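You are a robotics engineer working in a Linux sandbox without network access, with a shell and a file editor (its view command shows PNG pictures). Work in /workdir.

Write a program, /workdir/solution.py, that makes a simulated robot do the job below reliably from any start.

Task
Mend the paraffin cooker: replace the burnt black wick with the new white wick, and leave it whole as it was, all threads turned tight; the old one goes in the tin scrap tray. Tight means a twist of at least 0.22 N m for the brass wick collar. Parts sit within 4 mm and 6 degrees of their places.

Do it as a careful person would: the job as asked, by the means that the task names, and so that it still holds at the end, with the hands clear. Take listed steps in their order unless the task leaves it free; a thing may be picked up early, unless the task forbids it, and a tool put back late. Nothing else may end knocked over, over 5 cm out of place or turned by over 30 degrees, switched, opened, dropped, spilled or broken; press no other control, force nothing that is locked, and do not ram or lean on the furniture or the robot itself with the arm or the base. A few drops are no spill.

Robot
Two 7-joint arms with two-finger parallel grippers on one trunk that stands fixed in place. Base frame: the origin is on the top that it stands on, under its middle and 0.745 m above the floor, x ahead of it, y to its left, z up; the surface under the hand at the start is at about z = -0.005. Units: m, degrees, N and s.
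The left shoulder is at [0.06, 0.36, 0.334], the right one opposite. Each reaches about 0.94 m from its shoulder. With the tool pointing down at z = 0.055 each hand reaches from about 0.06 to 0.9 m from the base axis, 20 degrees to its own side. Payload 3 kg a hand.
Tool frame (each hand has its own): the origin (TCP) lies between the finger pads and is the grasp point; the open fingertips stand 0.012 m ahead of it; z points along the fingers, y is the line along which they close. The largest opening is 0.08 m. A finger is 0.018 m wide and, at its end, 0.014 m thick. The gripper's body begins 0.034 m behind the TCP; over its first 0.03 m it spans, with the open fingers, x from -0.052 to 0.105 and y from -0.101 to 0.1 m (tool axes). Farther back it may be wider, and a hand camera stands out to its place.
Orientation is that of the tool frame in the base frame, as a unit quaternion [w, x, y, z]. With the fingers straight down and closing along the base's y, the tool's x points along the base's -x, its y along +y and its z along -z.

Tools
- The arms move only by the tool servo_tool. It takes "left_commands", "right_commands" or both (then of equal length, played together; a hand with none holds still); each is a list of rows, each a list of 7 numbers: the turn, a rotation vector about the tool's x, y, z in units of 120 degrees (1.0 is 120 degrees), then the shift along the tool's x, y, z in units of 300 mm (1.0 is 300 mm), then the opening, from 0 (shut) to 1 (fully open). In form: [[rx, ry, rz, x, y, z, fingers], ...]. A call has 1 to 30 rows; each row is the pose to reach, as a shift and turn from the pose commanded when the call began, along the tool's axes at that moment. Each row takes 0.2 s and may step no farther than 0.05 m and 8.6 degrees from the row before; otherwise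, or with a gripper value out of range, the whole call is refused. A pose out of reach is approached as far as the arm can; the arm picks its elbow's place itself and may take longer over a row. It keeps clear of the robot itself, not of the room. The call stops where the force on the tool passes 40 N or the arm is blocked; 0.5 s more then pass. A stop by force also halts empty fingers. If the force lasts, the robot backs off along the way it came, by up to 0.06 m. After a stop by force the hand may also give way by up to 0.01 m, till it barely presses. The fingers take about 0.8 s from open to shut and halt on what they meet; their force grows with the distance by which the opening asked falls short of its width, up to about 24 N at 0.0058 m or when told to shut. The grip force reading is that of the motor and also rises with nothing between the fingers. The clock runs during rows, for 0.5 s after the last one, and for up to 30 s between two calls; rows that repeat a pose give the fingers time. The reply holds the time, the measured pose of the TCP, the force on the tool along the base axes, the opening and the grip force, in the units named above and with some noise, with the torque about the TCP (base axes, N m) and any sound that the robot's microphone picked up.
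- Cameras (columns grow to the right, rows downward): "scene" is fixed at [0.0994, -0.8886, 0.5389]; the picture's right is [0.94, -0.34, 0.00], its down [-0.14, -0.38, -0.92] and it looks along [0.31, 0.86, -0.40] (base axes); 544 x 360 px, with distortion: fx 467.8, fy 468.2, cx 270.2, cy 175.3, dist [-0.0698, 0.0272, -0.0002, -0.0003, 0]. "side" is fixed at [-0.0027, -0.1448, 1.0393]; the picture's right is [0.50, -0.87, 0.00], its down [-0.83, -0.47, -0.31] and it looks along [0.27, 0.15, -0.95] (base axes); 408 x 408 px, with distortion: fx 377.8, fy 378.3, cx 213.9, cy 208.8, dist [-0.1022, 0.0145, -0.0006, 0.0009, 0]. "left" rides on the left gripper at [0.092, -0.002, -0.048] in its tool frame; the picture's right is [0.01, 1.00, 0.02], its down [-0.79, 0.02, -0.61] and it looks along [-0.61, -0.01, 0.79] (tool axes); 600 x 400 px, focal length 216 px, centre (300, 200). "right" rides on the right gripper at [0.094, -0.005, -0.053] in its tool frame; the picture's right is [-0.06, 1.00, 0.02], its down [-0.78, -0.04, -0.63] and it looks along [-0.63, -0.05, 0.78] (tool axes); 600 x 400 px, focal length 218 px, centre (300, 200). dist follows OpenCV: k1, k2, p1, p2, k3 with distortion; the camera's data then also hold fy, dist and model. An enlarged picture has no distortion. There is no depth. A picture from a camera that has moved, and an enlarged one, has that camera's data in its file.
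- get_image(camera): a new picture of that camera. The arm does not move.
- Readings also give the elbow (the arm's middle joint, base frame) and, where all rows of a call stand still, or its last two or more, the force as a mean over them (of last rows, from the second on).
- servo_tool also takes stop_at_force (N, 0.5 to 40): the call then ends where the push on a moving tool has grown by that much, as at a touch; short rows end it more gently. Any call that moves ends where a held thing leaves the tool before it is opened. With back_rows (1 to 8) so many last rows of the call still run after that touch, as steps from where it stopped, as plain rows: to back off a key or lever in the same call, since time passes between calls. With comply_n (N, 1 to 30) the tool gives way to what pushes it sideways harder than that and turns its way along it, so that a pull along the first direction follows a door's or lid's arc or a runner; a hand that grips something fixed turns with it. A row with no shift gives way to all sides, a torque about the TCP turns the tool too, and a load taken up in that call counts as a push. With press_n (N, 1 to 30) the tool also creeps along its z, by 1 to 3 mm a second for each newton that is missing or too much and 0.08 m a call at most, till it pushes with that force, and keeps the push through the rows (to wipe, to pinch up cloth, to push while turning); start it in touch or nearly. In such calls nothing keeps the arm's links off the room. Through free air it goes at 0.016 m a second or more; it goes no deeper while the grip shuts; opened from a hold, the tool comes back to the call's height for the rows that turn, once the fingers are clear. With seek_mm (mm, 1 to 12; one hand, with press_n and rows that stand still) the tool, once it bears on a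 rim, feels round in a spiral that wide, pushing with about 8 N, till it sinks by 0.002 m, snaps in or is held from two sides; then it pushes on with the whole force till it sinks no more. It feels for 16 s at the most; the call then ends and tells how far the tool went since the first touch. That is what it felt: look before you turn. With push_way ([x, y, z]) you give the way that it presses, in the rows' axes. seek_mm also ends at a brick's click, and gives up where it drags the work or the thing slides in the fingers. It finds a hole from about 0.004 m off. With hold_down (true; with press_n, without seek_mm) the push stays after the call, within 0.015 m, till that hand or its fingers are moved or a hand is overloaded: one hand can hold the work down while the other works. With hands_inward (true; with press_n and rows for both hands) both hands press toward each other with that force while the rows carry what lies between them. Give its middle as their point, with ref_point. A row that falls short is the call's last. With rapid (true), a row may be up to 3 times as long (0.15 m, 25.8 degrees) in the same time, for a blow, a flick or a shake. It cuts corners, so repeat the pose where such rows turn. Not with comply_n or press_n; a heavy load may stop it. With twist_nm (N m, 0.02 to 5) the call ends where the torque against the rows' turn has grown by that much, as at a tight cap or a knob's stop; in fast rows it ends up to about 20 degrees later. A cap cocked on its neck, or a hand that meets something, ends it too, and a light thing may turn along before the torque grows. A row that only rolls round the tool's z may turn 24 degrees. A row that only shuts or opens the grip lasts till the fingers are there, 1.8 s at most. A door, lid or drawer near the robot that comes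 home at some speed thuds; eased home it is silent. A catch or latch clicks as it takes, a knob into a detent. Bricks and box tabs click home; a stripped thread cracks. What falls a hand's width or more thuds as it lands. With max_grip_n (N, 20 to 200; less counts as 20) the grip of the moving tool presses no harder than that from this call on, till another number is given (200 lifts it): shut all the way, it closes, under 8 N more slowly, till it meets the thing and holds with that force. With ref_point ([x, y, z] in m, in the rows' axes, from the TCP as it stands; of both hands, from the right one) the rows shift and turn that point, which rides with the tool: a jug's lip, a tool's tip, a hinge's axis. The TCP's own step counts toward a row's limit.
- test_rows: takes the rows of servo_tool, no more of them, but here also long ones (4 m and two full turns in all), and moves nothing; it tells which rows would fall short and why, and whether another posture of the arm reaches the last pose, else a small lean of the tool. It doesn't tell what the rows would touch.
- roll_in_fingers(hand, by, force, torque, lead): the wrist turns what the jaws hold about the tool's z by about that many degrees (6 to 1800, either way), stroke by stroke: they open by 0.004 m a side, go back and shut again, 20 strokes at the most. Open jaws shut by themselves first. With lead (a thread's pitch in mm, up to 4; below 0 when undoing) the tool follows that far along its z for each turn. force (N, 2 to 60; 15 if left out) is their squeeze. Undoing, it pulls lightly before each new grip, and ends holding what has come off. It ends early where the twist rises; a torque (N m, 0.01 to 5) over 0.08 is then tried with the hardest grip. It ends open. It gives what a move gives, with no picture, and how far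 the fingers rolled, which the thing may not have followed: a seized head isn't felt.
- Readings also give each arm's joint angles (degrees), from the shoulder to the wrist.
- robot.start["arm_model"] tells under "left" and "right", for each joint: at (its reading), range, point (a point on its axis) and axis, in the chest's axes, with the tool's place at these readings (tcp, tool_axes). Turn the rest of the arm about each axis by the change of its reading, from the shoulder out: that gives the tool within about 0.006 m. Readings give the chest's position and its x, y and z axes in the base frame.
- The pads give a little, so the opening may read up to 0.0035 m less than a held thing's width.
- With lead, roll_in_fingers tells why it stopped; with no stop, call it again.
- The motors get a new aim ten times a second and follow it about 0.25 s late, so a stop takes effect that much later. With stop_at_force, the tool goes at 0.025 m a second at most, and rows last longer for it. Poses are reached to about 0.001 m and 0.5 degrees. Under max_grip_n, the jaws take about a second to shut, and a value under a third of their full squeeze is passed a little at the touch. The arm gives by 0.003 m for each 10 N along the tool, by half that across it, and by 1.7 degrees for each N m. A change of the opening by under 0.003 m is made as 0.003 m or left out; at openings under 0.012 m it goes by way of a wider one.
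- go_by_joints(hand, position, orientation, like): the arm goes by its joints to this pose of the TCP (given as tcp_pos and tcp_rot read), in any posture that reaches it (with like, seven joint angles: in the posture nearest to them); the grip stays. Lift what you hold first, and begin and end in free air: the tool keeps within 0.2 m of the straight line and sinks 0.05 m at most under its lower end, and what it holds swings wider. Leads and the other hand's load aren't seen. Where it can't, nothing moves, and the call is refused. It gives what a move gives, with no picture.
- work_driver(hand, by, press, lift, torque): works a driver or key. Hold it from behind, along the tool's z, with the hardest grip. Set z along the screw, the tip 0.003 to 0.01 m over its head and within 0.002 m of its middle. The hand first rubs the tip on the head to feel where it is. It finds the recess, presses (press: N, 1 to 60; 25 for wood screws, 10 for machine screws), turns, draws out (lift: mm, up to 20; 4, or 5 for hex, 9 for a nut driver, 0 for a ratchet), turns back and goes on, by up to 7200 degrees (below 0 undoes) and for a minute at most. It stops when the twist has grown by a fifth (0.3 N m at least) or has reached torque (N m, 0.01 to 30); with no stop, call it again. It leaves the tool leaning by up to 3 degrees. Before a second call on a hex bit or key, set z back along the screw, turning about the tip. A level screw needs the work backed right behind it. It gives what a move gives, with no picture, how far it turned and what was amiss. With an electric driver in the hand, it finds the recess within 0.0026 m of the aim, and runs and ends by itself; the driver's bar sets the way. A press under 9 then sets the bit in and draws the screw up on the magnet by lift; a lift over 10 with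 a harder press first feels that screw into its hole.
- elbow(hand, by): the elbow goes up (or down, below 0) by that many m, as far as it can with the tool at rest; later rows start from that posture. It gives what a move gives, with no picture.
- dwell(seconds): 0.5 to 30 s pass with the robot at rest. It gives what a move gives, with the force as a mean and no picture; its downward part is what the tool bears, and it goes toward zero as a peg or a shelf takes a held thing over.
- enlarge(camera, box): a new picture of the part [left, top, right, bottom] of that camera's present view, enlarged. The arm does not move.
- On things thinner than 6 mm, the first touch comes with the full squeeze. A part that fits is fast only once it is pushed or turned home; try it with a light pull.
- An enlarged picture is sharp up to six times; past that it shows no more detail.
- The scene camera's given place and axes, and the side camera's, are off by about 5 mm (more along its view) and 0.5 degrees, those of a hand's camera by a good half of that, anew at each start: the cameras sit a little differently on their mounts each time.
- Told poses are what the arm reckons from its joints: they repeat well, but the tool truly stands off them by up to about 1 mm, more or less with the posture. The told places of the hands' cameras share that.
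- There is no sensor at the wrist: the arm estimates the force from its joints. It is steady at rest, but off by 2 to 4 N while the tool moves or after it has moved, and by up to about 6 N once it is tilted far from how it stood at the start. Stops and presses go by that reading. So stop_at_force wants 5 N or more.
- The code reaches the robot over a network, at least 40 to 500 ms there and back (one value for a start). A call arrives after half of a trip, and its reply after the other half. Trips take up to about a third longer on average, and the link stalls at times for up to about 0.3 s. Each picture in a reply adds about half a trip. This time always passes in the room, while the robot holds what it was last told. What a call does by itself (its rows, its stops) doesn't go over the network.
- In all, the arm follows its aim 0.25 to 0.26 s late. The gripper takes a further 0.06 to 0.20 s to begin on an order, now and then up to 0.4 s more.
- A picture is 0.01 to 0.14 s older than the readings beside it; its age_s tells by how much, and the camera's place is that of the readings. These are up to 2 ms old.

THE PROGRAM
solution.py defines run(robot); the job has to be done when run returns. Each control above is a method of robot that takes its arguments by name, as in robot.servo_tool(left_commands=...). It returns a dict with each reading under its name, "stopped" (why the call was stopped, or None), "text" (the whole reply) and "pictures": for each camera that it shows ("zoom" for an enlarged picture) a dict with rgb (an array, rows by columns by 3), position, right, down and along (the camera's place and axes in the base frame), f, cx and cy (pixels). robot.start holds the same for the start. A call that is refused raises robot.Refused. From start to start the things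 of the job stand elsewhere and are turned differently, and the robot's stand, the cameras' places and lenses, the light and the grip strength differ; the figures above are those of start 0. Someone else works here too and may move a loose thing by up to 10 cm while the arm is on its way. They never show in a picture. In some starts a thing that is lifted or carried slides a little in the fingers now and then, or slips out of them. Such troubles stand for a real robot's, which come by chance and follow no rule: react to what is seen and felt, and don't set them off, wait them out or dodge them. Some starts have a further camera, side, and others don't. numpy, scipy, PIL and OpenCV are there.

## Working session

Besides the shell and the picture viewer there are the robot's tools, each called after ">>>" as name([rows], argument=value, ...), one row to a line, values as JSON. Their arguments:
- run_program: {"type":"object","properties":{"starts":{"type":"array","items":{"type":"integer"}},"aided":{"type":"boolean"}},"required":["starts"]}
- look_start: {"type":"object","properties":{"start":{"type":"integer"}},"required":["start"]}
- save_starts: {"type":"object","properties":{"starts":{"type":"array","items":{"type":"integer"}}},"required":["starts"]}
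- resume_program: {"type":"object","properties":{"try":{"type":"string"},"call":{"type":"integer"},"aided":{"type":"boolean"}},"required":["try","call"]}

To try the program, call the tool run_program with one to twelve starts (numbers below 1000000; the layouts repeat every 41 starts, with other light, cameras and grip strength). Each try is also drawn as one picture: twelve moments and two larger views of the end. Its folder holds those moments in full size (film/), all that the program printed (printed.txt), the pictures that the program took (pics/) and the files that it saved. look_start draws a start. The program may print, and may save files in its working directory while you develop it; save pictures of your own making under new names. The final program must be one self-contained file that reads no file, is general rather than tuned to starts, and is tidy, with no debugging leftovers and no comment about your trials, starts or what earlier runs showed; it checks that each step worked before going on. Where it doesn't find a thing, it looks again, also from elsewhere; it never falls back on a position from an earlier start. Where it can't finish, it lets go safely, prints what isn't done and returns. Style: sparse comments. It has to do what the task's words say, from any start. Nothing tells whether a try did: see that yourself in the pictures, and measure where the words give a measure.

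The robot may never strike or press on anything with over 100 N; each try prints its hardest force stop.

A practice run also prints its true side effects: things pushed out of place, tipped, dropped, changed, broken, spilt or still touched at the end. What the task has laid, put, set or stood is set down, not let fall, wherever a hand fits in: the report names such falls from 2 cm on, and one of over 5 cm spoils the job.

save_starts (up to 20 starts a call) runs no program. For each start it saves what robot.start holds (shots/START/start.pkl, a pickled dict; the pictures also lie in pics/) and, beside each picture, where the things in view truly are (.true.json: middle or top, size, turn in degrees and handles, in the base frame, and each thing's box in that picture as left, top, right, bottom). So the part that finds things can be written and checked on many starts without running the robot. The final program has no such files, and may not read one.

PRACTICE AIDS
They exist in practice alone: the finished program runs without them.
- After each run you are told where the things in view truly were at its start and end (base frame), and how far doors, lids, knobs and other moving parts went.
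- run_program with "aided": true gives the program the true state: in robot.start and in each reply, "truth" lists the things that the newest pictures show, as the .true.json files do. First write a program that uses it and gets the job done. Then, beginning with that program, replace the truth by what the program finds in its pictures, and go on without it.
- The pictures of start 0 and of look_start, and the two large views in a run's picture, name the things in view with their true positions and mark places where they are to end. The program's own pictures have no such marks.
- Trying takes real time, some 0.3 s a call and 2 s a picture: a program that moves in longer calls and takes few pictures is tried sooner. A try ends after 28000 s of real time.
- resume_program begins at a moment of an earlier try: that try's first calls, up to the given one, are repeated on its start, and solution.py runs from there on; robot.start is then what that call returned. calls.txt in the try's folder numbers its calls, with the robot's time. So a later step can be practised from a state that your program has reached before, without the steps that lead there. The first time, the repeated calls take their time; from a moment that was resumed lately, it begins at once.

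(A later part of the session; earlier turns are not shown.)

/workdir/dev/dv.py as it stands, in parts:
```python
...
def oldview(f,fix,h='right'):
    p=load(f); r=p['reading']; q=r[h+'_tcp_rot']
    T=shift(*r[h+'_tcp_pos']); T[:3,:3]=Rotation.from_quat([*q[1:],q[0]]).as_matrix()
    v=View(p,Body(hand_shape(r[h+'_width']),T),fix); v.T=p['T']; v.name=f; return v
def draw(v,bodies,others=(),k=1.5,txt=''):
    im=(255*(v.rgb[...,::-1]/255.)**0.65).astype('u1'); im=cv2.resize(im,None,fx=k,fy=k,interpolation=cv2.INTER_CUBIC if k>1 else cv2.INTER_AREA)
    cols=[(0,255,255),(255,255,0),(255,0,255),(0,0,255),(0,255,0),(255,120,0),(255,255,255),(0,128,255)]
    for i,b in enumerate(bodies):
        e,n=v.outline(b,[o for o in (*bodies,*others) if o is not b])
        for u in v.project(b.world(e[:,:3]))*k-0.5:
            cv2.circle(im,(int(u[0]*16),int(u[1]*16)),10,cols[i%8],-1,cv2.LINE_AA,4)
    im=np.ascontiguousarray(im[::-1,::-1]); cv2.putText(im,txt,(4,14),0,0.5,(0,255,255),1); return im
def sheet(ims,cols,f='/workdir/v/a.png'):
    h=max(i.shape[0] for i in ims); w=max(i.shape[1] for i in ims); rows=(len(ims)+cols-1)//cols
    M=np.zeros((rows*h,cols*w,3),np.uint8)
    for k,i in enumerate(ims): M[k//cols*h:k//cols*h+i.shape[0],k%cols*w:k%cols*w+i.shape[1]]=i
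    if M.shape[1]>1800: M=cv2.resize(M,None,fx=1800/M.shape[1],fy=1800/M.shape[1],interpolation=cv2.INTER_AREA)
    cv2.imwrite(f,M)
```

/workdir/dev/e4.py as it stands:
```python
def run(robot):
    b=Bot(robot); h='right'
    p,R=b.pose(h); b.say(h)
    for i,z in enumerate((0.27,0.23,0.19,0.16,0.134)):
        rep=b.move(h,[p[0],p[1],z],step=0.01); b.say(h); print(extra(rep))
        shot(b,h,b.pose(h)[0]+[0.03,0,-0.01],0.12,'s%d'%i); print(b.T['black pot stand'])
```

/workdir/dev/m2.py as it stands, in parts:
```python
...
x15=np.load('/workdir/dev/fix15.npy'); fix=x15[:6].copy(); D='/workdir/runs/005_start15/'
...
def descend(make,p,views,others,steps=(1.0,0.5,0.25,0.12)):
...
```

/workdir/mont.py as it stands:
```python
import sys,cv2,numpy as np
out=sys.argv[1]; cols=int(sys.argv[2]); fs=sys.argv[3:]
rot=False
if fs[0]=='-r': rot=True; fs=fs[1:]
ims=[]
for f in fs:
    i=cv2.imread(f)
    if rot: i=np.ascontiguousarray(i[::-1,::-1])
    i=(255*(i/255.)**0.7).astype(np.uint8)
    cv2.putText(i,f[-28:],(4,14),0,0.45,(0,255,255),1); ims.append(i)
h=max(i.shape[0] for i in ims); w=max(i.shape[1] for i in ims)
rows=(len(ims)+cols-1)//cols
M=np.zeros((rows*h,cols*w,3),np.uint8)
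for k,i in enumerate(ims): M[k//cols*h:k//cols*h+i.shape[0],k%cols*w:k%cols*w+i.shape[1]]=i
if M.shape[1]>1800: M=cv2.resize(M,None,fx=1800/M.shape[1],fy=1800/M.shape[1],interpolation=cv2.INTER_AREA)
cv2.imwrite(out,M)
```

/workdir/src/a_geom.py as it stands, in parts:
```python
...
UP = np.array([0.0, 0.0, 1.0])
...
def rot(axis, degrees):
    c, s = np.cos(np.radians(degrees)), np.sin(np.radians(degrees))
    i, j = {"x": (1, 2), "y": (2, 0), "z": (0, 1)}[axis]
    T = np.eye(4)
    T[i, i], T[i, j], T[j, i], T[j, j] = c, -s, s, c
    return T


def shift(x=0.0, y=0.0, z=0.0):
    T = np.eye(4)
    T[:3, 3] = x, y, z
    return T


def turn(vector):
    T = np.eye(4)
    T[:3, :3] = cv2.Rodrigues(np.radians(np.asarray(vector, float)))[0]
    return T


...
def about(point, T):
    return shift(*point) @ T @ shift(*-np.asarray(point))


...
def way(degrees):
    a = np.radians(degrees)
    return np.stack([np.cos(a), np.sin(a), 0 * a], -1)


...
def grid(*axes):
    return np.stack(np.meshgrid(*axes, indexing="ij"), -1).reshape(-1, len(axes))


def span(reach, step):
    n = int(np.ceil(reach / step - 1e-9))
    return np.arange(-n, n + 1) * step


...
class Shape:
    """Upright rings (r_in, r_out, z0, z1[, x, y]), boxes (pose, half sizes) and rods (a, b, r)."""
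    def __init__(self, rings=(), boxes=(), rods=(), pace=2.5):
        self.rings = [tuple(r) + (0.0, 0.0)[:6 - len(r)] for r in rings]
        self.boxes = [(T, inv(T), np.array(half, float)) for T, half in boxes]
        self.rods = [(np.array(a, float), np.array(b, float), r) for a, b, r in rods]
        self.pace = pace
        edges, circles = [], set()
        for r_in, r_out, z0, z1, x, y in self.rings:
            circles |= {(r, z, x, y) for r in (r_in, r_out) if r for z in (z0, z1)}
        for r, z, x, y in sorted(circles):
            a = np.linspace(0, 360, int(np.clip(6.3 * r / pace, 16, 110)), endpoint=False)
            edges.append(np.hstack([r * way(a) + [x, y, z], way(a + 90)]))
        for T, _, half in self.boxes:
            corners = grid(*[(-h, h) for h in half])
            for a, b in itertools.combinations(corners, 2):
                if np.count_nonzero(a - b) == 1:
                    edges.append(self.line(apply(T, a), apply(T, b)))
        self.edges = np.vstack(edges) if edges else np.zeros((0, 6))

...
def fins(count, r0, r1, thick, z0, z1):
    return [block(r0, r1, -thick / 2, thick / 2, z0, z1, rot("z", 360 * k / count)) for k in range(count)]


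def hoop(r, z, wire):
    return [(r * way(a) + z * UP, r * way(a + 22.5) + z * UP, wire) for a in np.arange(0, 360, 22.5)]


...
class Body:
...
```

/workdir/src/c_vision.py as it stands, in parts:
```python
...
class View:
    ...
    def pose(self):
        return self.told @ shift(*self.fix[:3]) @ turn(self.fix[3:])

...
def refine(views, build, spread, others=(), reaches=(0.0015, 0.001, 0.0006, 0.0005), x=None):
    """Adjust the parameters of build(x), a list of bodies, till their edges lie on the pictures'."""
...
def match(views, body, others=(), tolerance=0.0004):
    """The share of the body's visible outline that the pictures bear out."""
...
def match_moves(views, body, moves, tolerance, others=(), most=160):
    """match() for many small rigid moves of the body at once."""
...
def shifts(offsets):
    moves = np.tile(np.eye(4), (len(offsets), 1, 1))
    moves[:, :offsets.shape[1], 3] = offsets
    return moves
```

View /workdir/v/a.png

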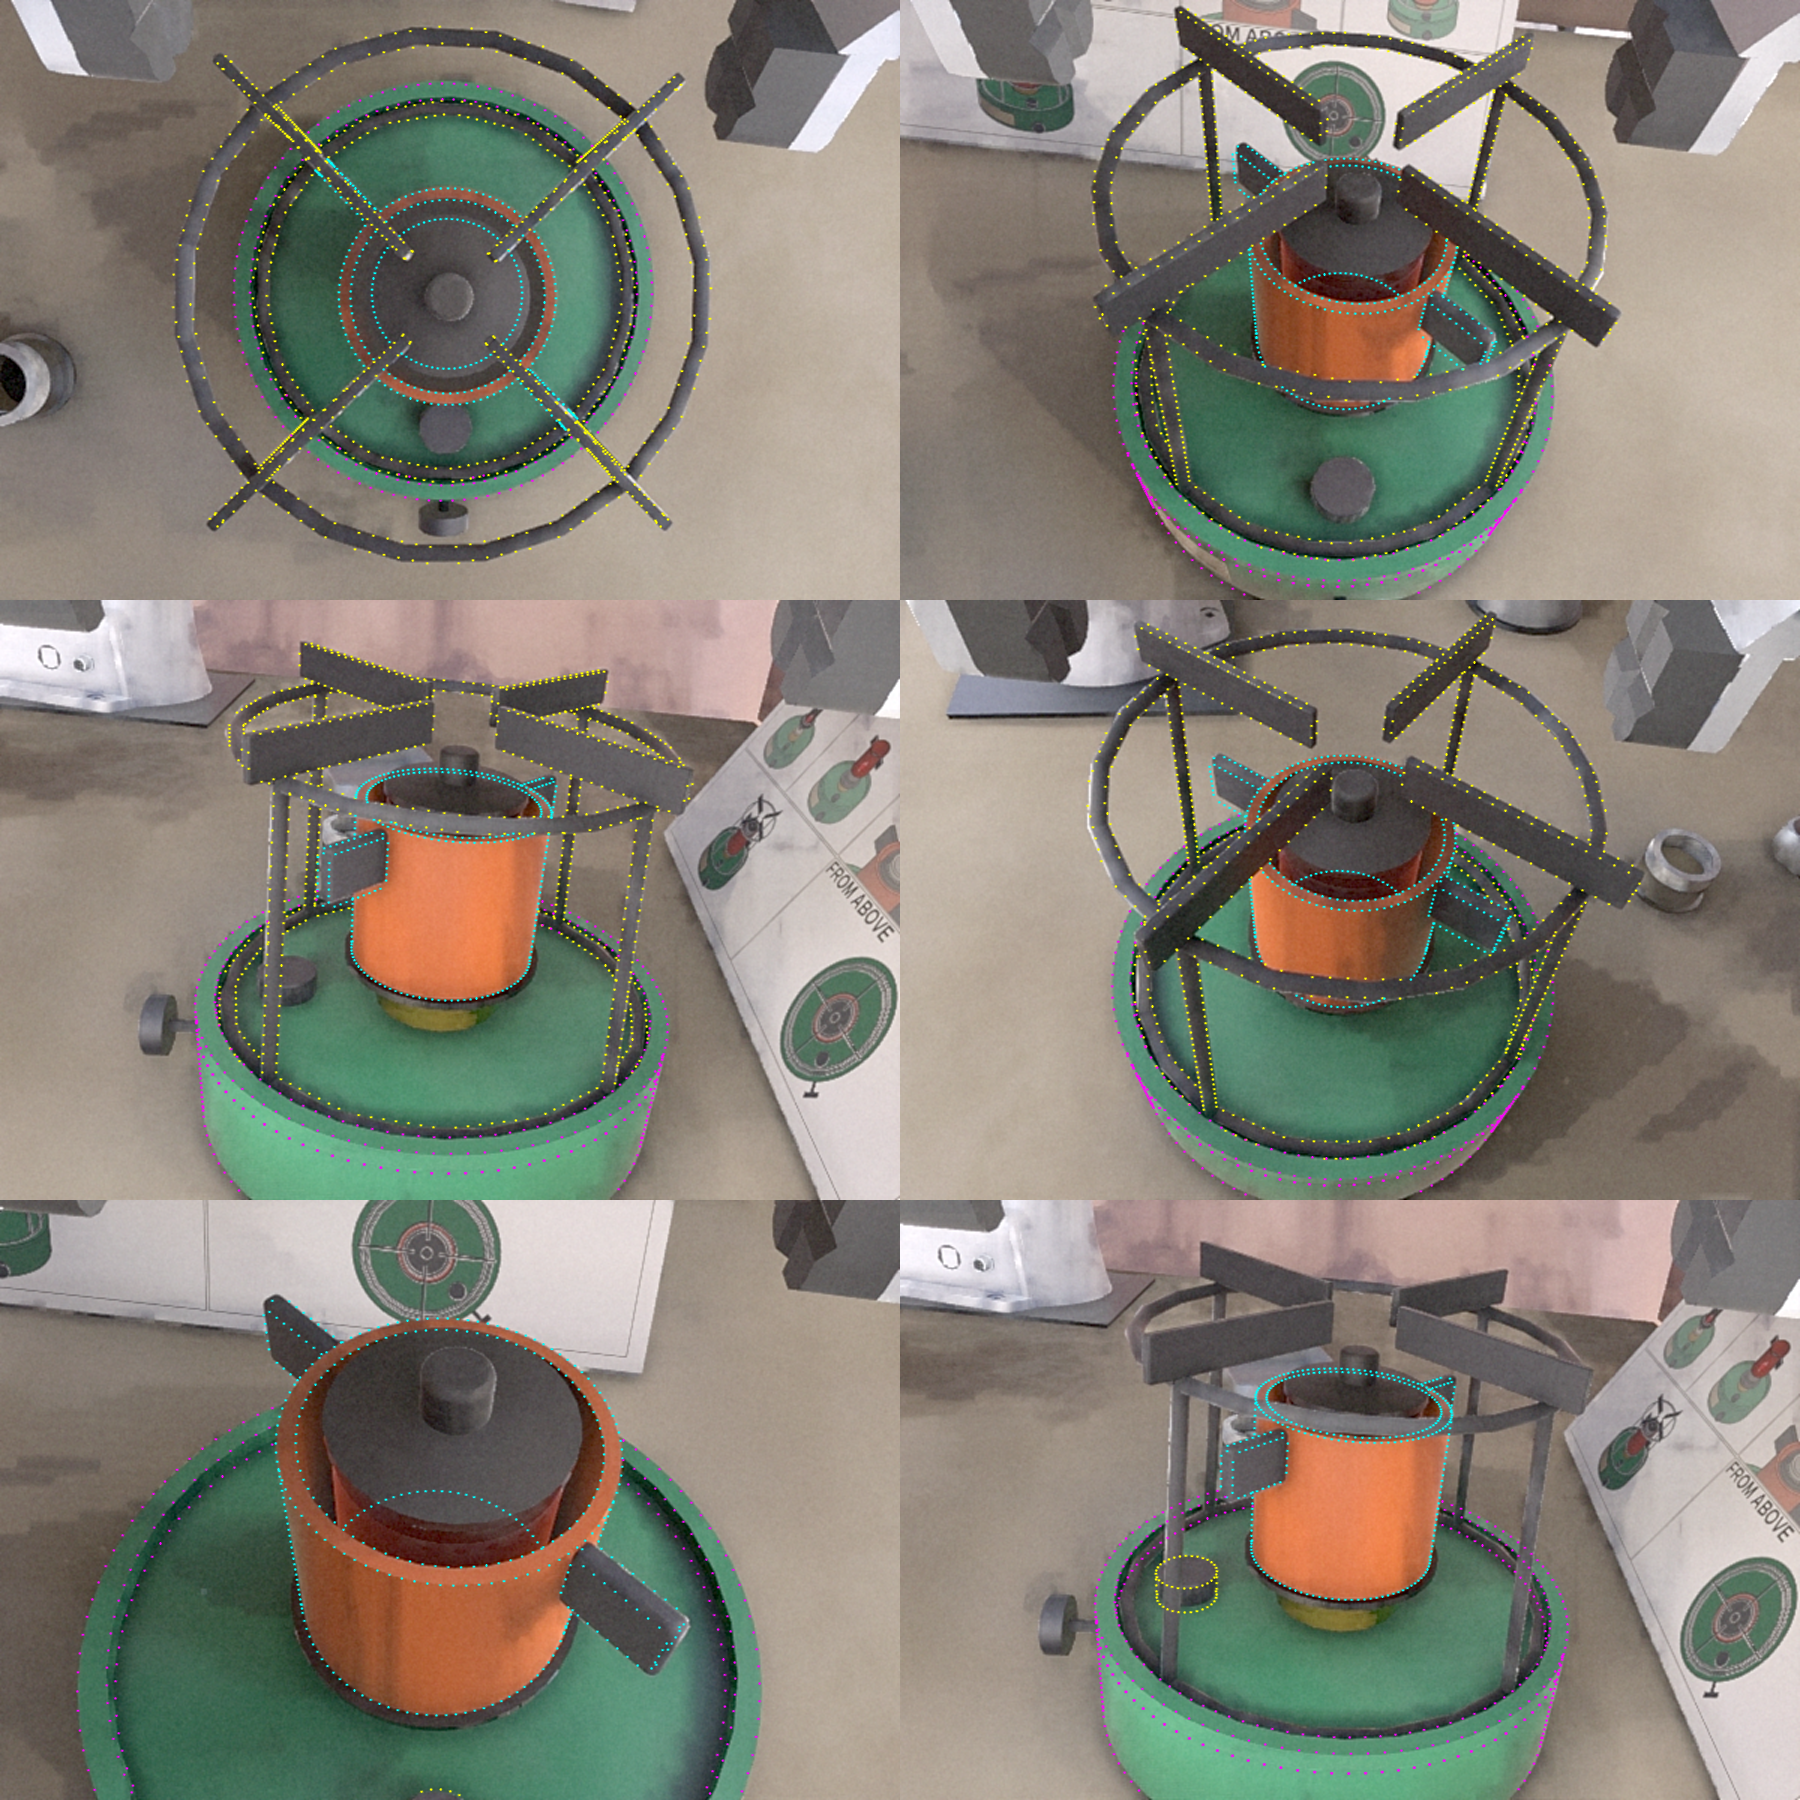

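```bash
cd /workdir && D=runs/005_start15; E=runs/008_start15; python3 mont.py v/b.png 4 -r $D/spreaderP_0.png $D/spreaderP_1.png $D/spreader_g0.png $D/spreader_g1.png $D/outerP_0.png $D/outerP_1.png $D/outer_g0.png $D/outer_g1.png $D/innerP_0.png $D/innerP_1.png $D/inner_g0.png $D/inner_g1.png $D/l3_2.png $D/l4_2.png $D/l5_1.png $D/l5_2.png $E/l6_2.png $E/l7_1.png $E/l7_2.png $E/collar_g1.png $E/oldP_1.png $E/old_g130.png $E/newP_0.png $E/newP_2.png $E/new_g0.png $E/new_g1.png runs/009_start15/collarP_0.png $D/casingP_0.png
```

```text
(no output)
```

View /workdir/v/b.png

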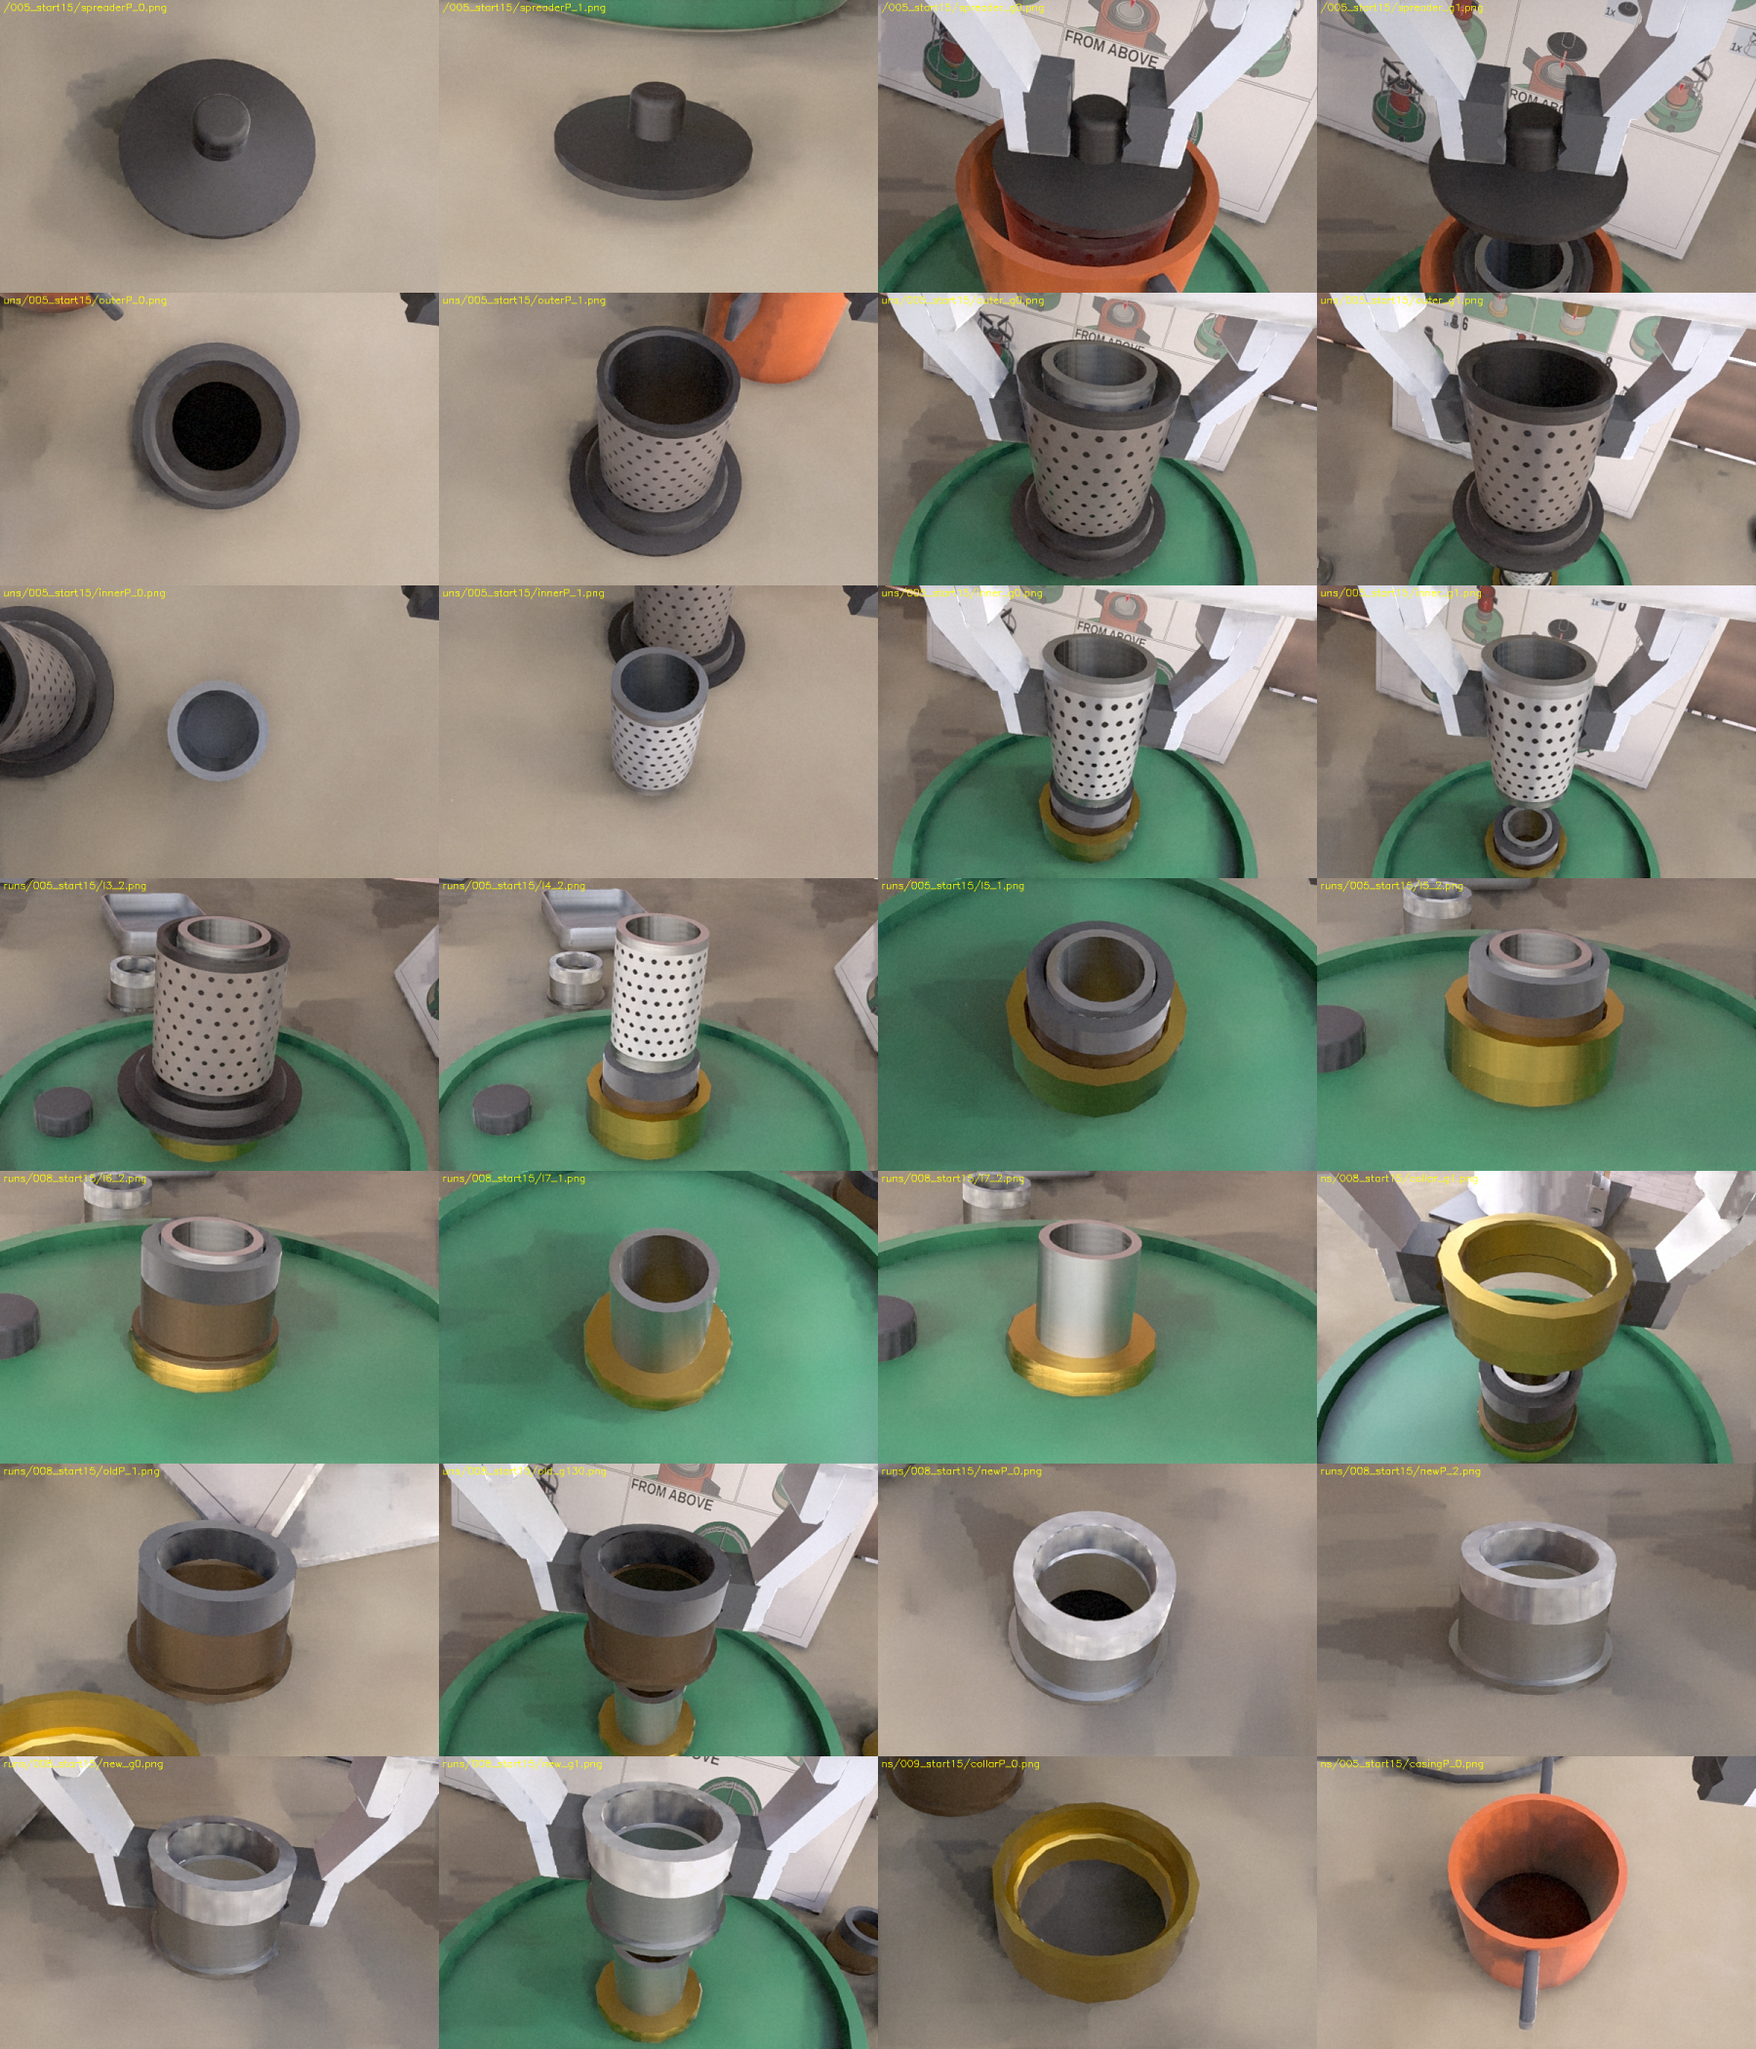

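```bash
cd /workdir && sed -i 's/circles |= {/circles ^= {/' src/a_geom.py && cd dev && cat > m3.py <<'EOF'
from m2 import *
E='/workdir/runs/008_start15/'
def V(*names,d=D): return [oldview(d+n+'.pkl',fix) for n in names]
def L(l,d=D,k=range(4)): return V(*['l%d_%d'%(l,i) for i in k],d=d)
def fit(views,body,others=(),sp=(.002,.002,.002,2,2,3),reach=0.004):
    mv=shifts(grid(span(reach,0.001),span(reach,0.001),span(0.002,0.001)))
    body=body.at(mv[match_moves(views,body,mv,0.0007,others).argmax()]@body.pose)
    build=lambda x:[body.at(shift(*x[:3])@about(body.pose[:3,3],turn(x[3:]))@body.pose)]
    x=refine(views,build,sp,others); b=build(x)[0]; print('fit',b.pose[:3,3],x[3:],match(views,b,others)); return b
ims=[]
at=lambda z,Q=P:Q@shift(z=z*s/1000)
def spreader(rd,z0,z1,rk,zk): return Body(Shape([(0,13.5,0,8),(0,rd,z0,z1),(0,rk,z1,zk)]),at(137.1),s)
cas=Body(Shape([(33.7,37.8,0,66.6)],fins(2,37.6,63.5,6,44,63.4)),P@shift(z=0.0748*s)@rot('z',-131),s)
vs=L(1)+V('spreader_g0','spreader_pre')
b=descend(spreader,dict(rd=27.7,z0=8,z1=10.7,rk=7.5,zk=24.4),vs,[cas],(0.4,0.2,0.1)); ims+=[draw(vs[2],[b],[cas],k=1),draw(vs[4],[b],[cas],k=1)]
def inner(ri,ro,zt,z1,z2,zb): return Body(Shape([(0,11.3,0,zb),(ri,ro,zb,zt),(0,ro,z2,z2+0.01),(ro,ro,z1,z1+0.01)]),at(80.6),s)
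vs=L(4)+V('inner_g0','inner_pre')
inn=b=descend(inner,dict(ri=14.5,ro=18.3,zt=64.3,z1=60.5,z2=13,zb=9),vs,[],(0.4,0.2,0.1)); ims+=[draw(vs[2],[b],k=1),draw(vs[4],[b],k=1)]
def outer(ri,ro,zt,z1,z2,rs,zs,rf,zf): return Body(Shape([(ri,rf,0,zf),(ri,rs,zf,zs),(ri,ro,zs,zt),(ro,ro,z2,z2+0.01),(ro,ro,z1,z1+0.01)]),at(71.9),s)
vs=L(3)+V('outer_g0','outer_pre')
b=descend(outer,dict(ri=22.5,ro=26.2,zt=70.4,z1=67,z2=12,rs=32.5,zs=9,rf=41,zf=2.9),vs,[inn],(0.4,0.2,0.1)); ims+=[draw(vs[2],[b],[inn],k=1),draw(vs[4],[b],[inn],k=1)]
P8=shift(*(np.array([0.393,-0.218,-0.004])+x15[6:9]))
def neck(ri,ro,zt,rb,zb,zd): return Body(Shape([(ri,ro,zb,zt),(0,rb,zd,zb)]),P8,s)
vs=L(7,E); P8=fit(vs,neck(12.1,15.4,89.5,23.4,57,48.2),sp=(.002,.002,.0002,.01,.01,.01)).pose
nk=b=descend(neck,dict(ri=12.1,ro=15.4,zt=89.5,rb=23.4,zb=57,zd=48.2),vs,[],(0.4,0.2,0.1)); ims+=[draw(vs[2],[b],k=1)]
Q=shift(0.332,-0.001,-0.004)
def wick(ri,rh,zt,zh,rb,rf,zf): return Body(Shape([(ri,rf,0,zf),(ri,rb,zf,zh),(ri,rh,zh,zt)]),Q,s)
pw=dict(ri=16.8,rh=21,zt=30.5,zh=19.5,rb=20.5,rf=23.4,zf=2.2)
vs=V('newP_0','newP_1','newP_2',d=E); Q=fit(vs,wick(**pw),sp=(.002,.002,.0005,.01,.01,.01)).pose
b=descend(wick,pw,vs,[],(0.4,0.2,0.1)); ims+=[draw(vs[0],[b],k=1),draw(vs[2],[b],k=1)]
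Q=at(57,P8); vs=L(6,E,(2,3))+V('old_g0',d=E)
b=descend(wick,pw,vs,[nk],(0.4,0.2,0.1)); ims+=[draw(vs[0],[b],[nk],k=1)]
Q=at(57); wk=wick(**pw)
def collar(ri,ro,zt,zb): return Body(Shape([(ri,ro,zb,zt)]),at(51.8),s)
vs=L(5)
b=descend(collar,dict(ri=22.2,ro=27.7,zt=20.1,zb=0),vs,[wk],(0.4,0.2,0.1)); ims+=[draw(vs[2],[b],[wk],k=1)]
vs=V('standP_0','standP_1'); t=vs[0].T['black pot stand']; print(t)
Q=shift(*t['centre'][:2],-0.004)@rot('z',t['yaw'])
def stand2(rb,zb,wb,l0,l1,wl,wt):
    return Body(Shape(boxes=fins(4,17.5,93.4,3.4,120.3,134.7),rods=hoop(81.4,118.1,wt)+hoop(rb,zb,wb)+[(l0*way(a)+zb*UP,l1*way(a)+118.1*UP,wl) for a in range(0,360,90)],pace=4),Q,s)
ps=dict(rb=88,zb=3,wb=2.7,l0=88,l1=81,wl=2.5,wt=2.5)
Q=fit(vs,stand2(**ps),sp=(.002,.002,.0005,.01,.01,2)).pose
b=descend(stand2,ps,vs,[],(0.4,0.2,0.1)); ims+=[draw(vs[0],[b],k=1)]
sheet(ims,3)
EOF
time python3 m3.py
```

```text
{'rd': 27.8, 'z0': 7.6, 'z1': 10.4, 'rk': 7.5, 'zk': 23.6} 0.37046272
{'ri': 14.5, 'ro': 18.4, 'zt': 64.1, 'z1': 60.4, 'z2': 14.5, 'zb': 9.2} 0.47782734
{'ri': 23.4, 'ro': 26.3, 'zt': 70.4, 'z1': 66.5, 'z2': 13.0, 'rs': 33.3, 'zs': 9.7, 'rf': 40.8, 'zf': 3.0} 0.3927887
fit [ 0.3928 -0.2182 -0.0044] [-0.  0.  0.] 0.8545004063037629
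{'ri': 12.2, 'ro': 15.4, 'zt': 89.5, 'rb': 23.6, 'zb': 57.3, 'zd': 49.0} 0.40578064
fit [ 0.3312 -0.0015 -0.0042] [-0.0001  0.0002 -0.    ] 0.7009306676862572
{'ri': 15.8, 'rh': 21, 'zt': 30.1, 'zh': 19.7, 'rb': 20.9, 'rf': 23.4, 'zf': 2.7} 0.4478882
{'ri': 17.2, 'rh': 20.9, 'zt': 31.5, 'zh': 19.4, 'rb': 19.4, 'rf': 23.7, 'zf': 1.7} 0.26174933
{'ri': 22.1, 'ro': 27.6, 'zt': 19.8, 'zb': -0.1} 0.37753865
{'name': 'black pot stand', 'centre': [0.604, -0.564, 0.06], 'size': [0.183, 0.183, 0.132], 'yaw': 162.0, 'tilt': 0, 'foot_top_z': [-0.005, 0.126]}
fit [ 0.6035 -0.5642 -0.0065] [-0.0003  0.0001  0.1804] 0.7546495478487626
{'rb': 89.0, 'zb': 4.4, 'wb': 2.7, 'l0': 89.1, 'l1': 80.6, 'wl': 2.3, 'wt': 2.4} 0.46775168
real	0m18.282s
user	0m18.041s
sys	0m0.090s
```

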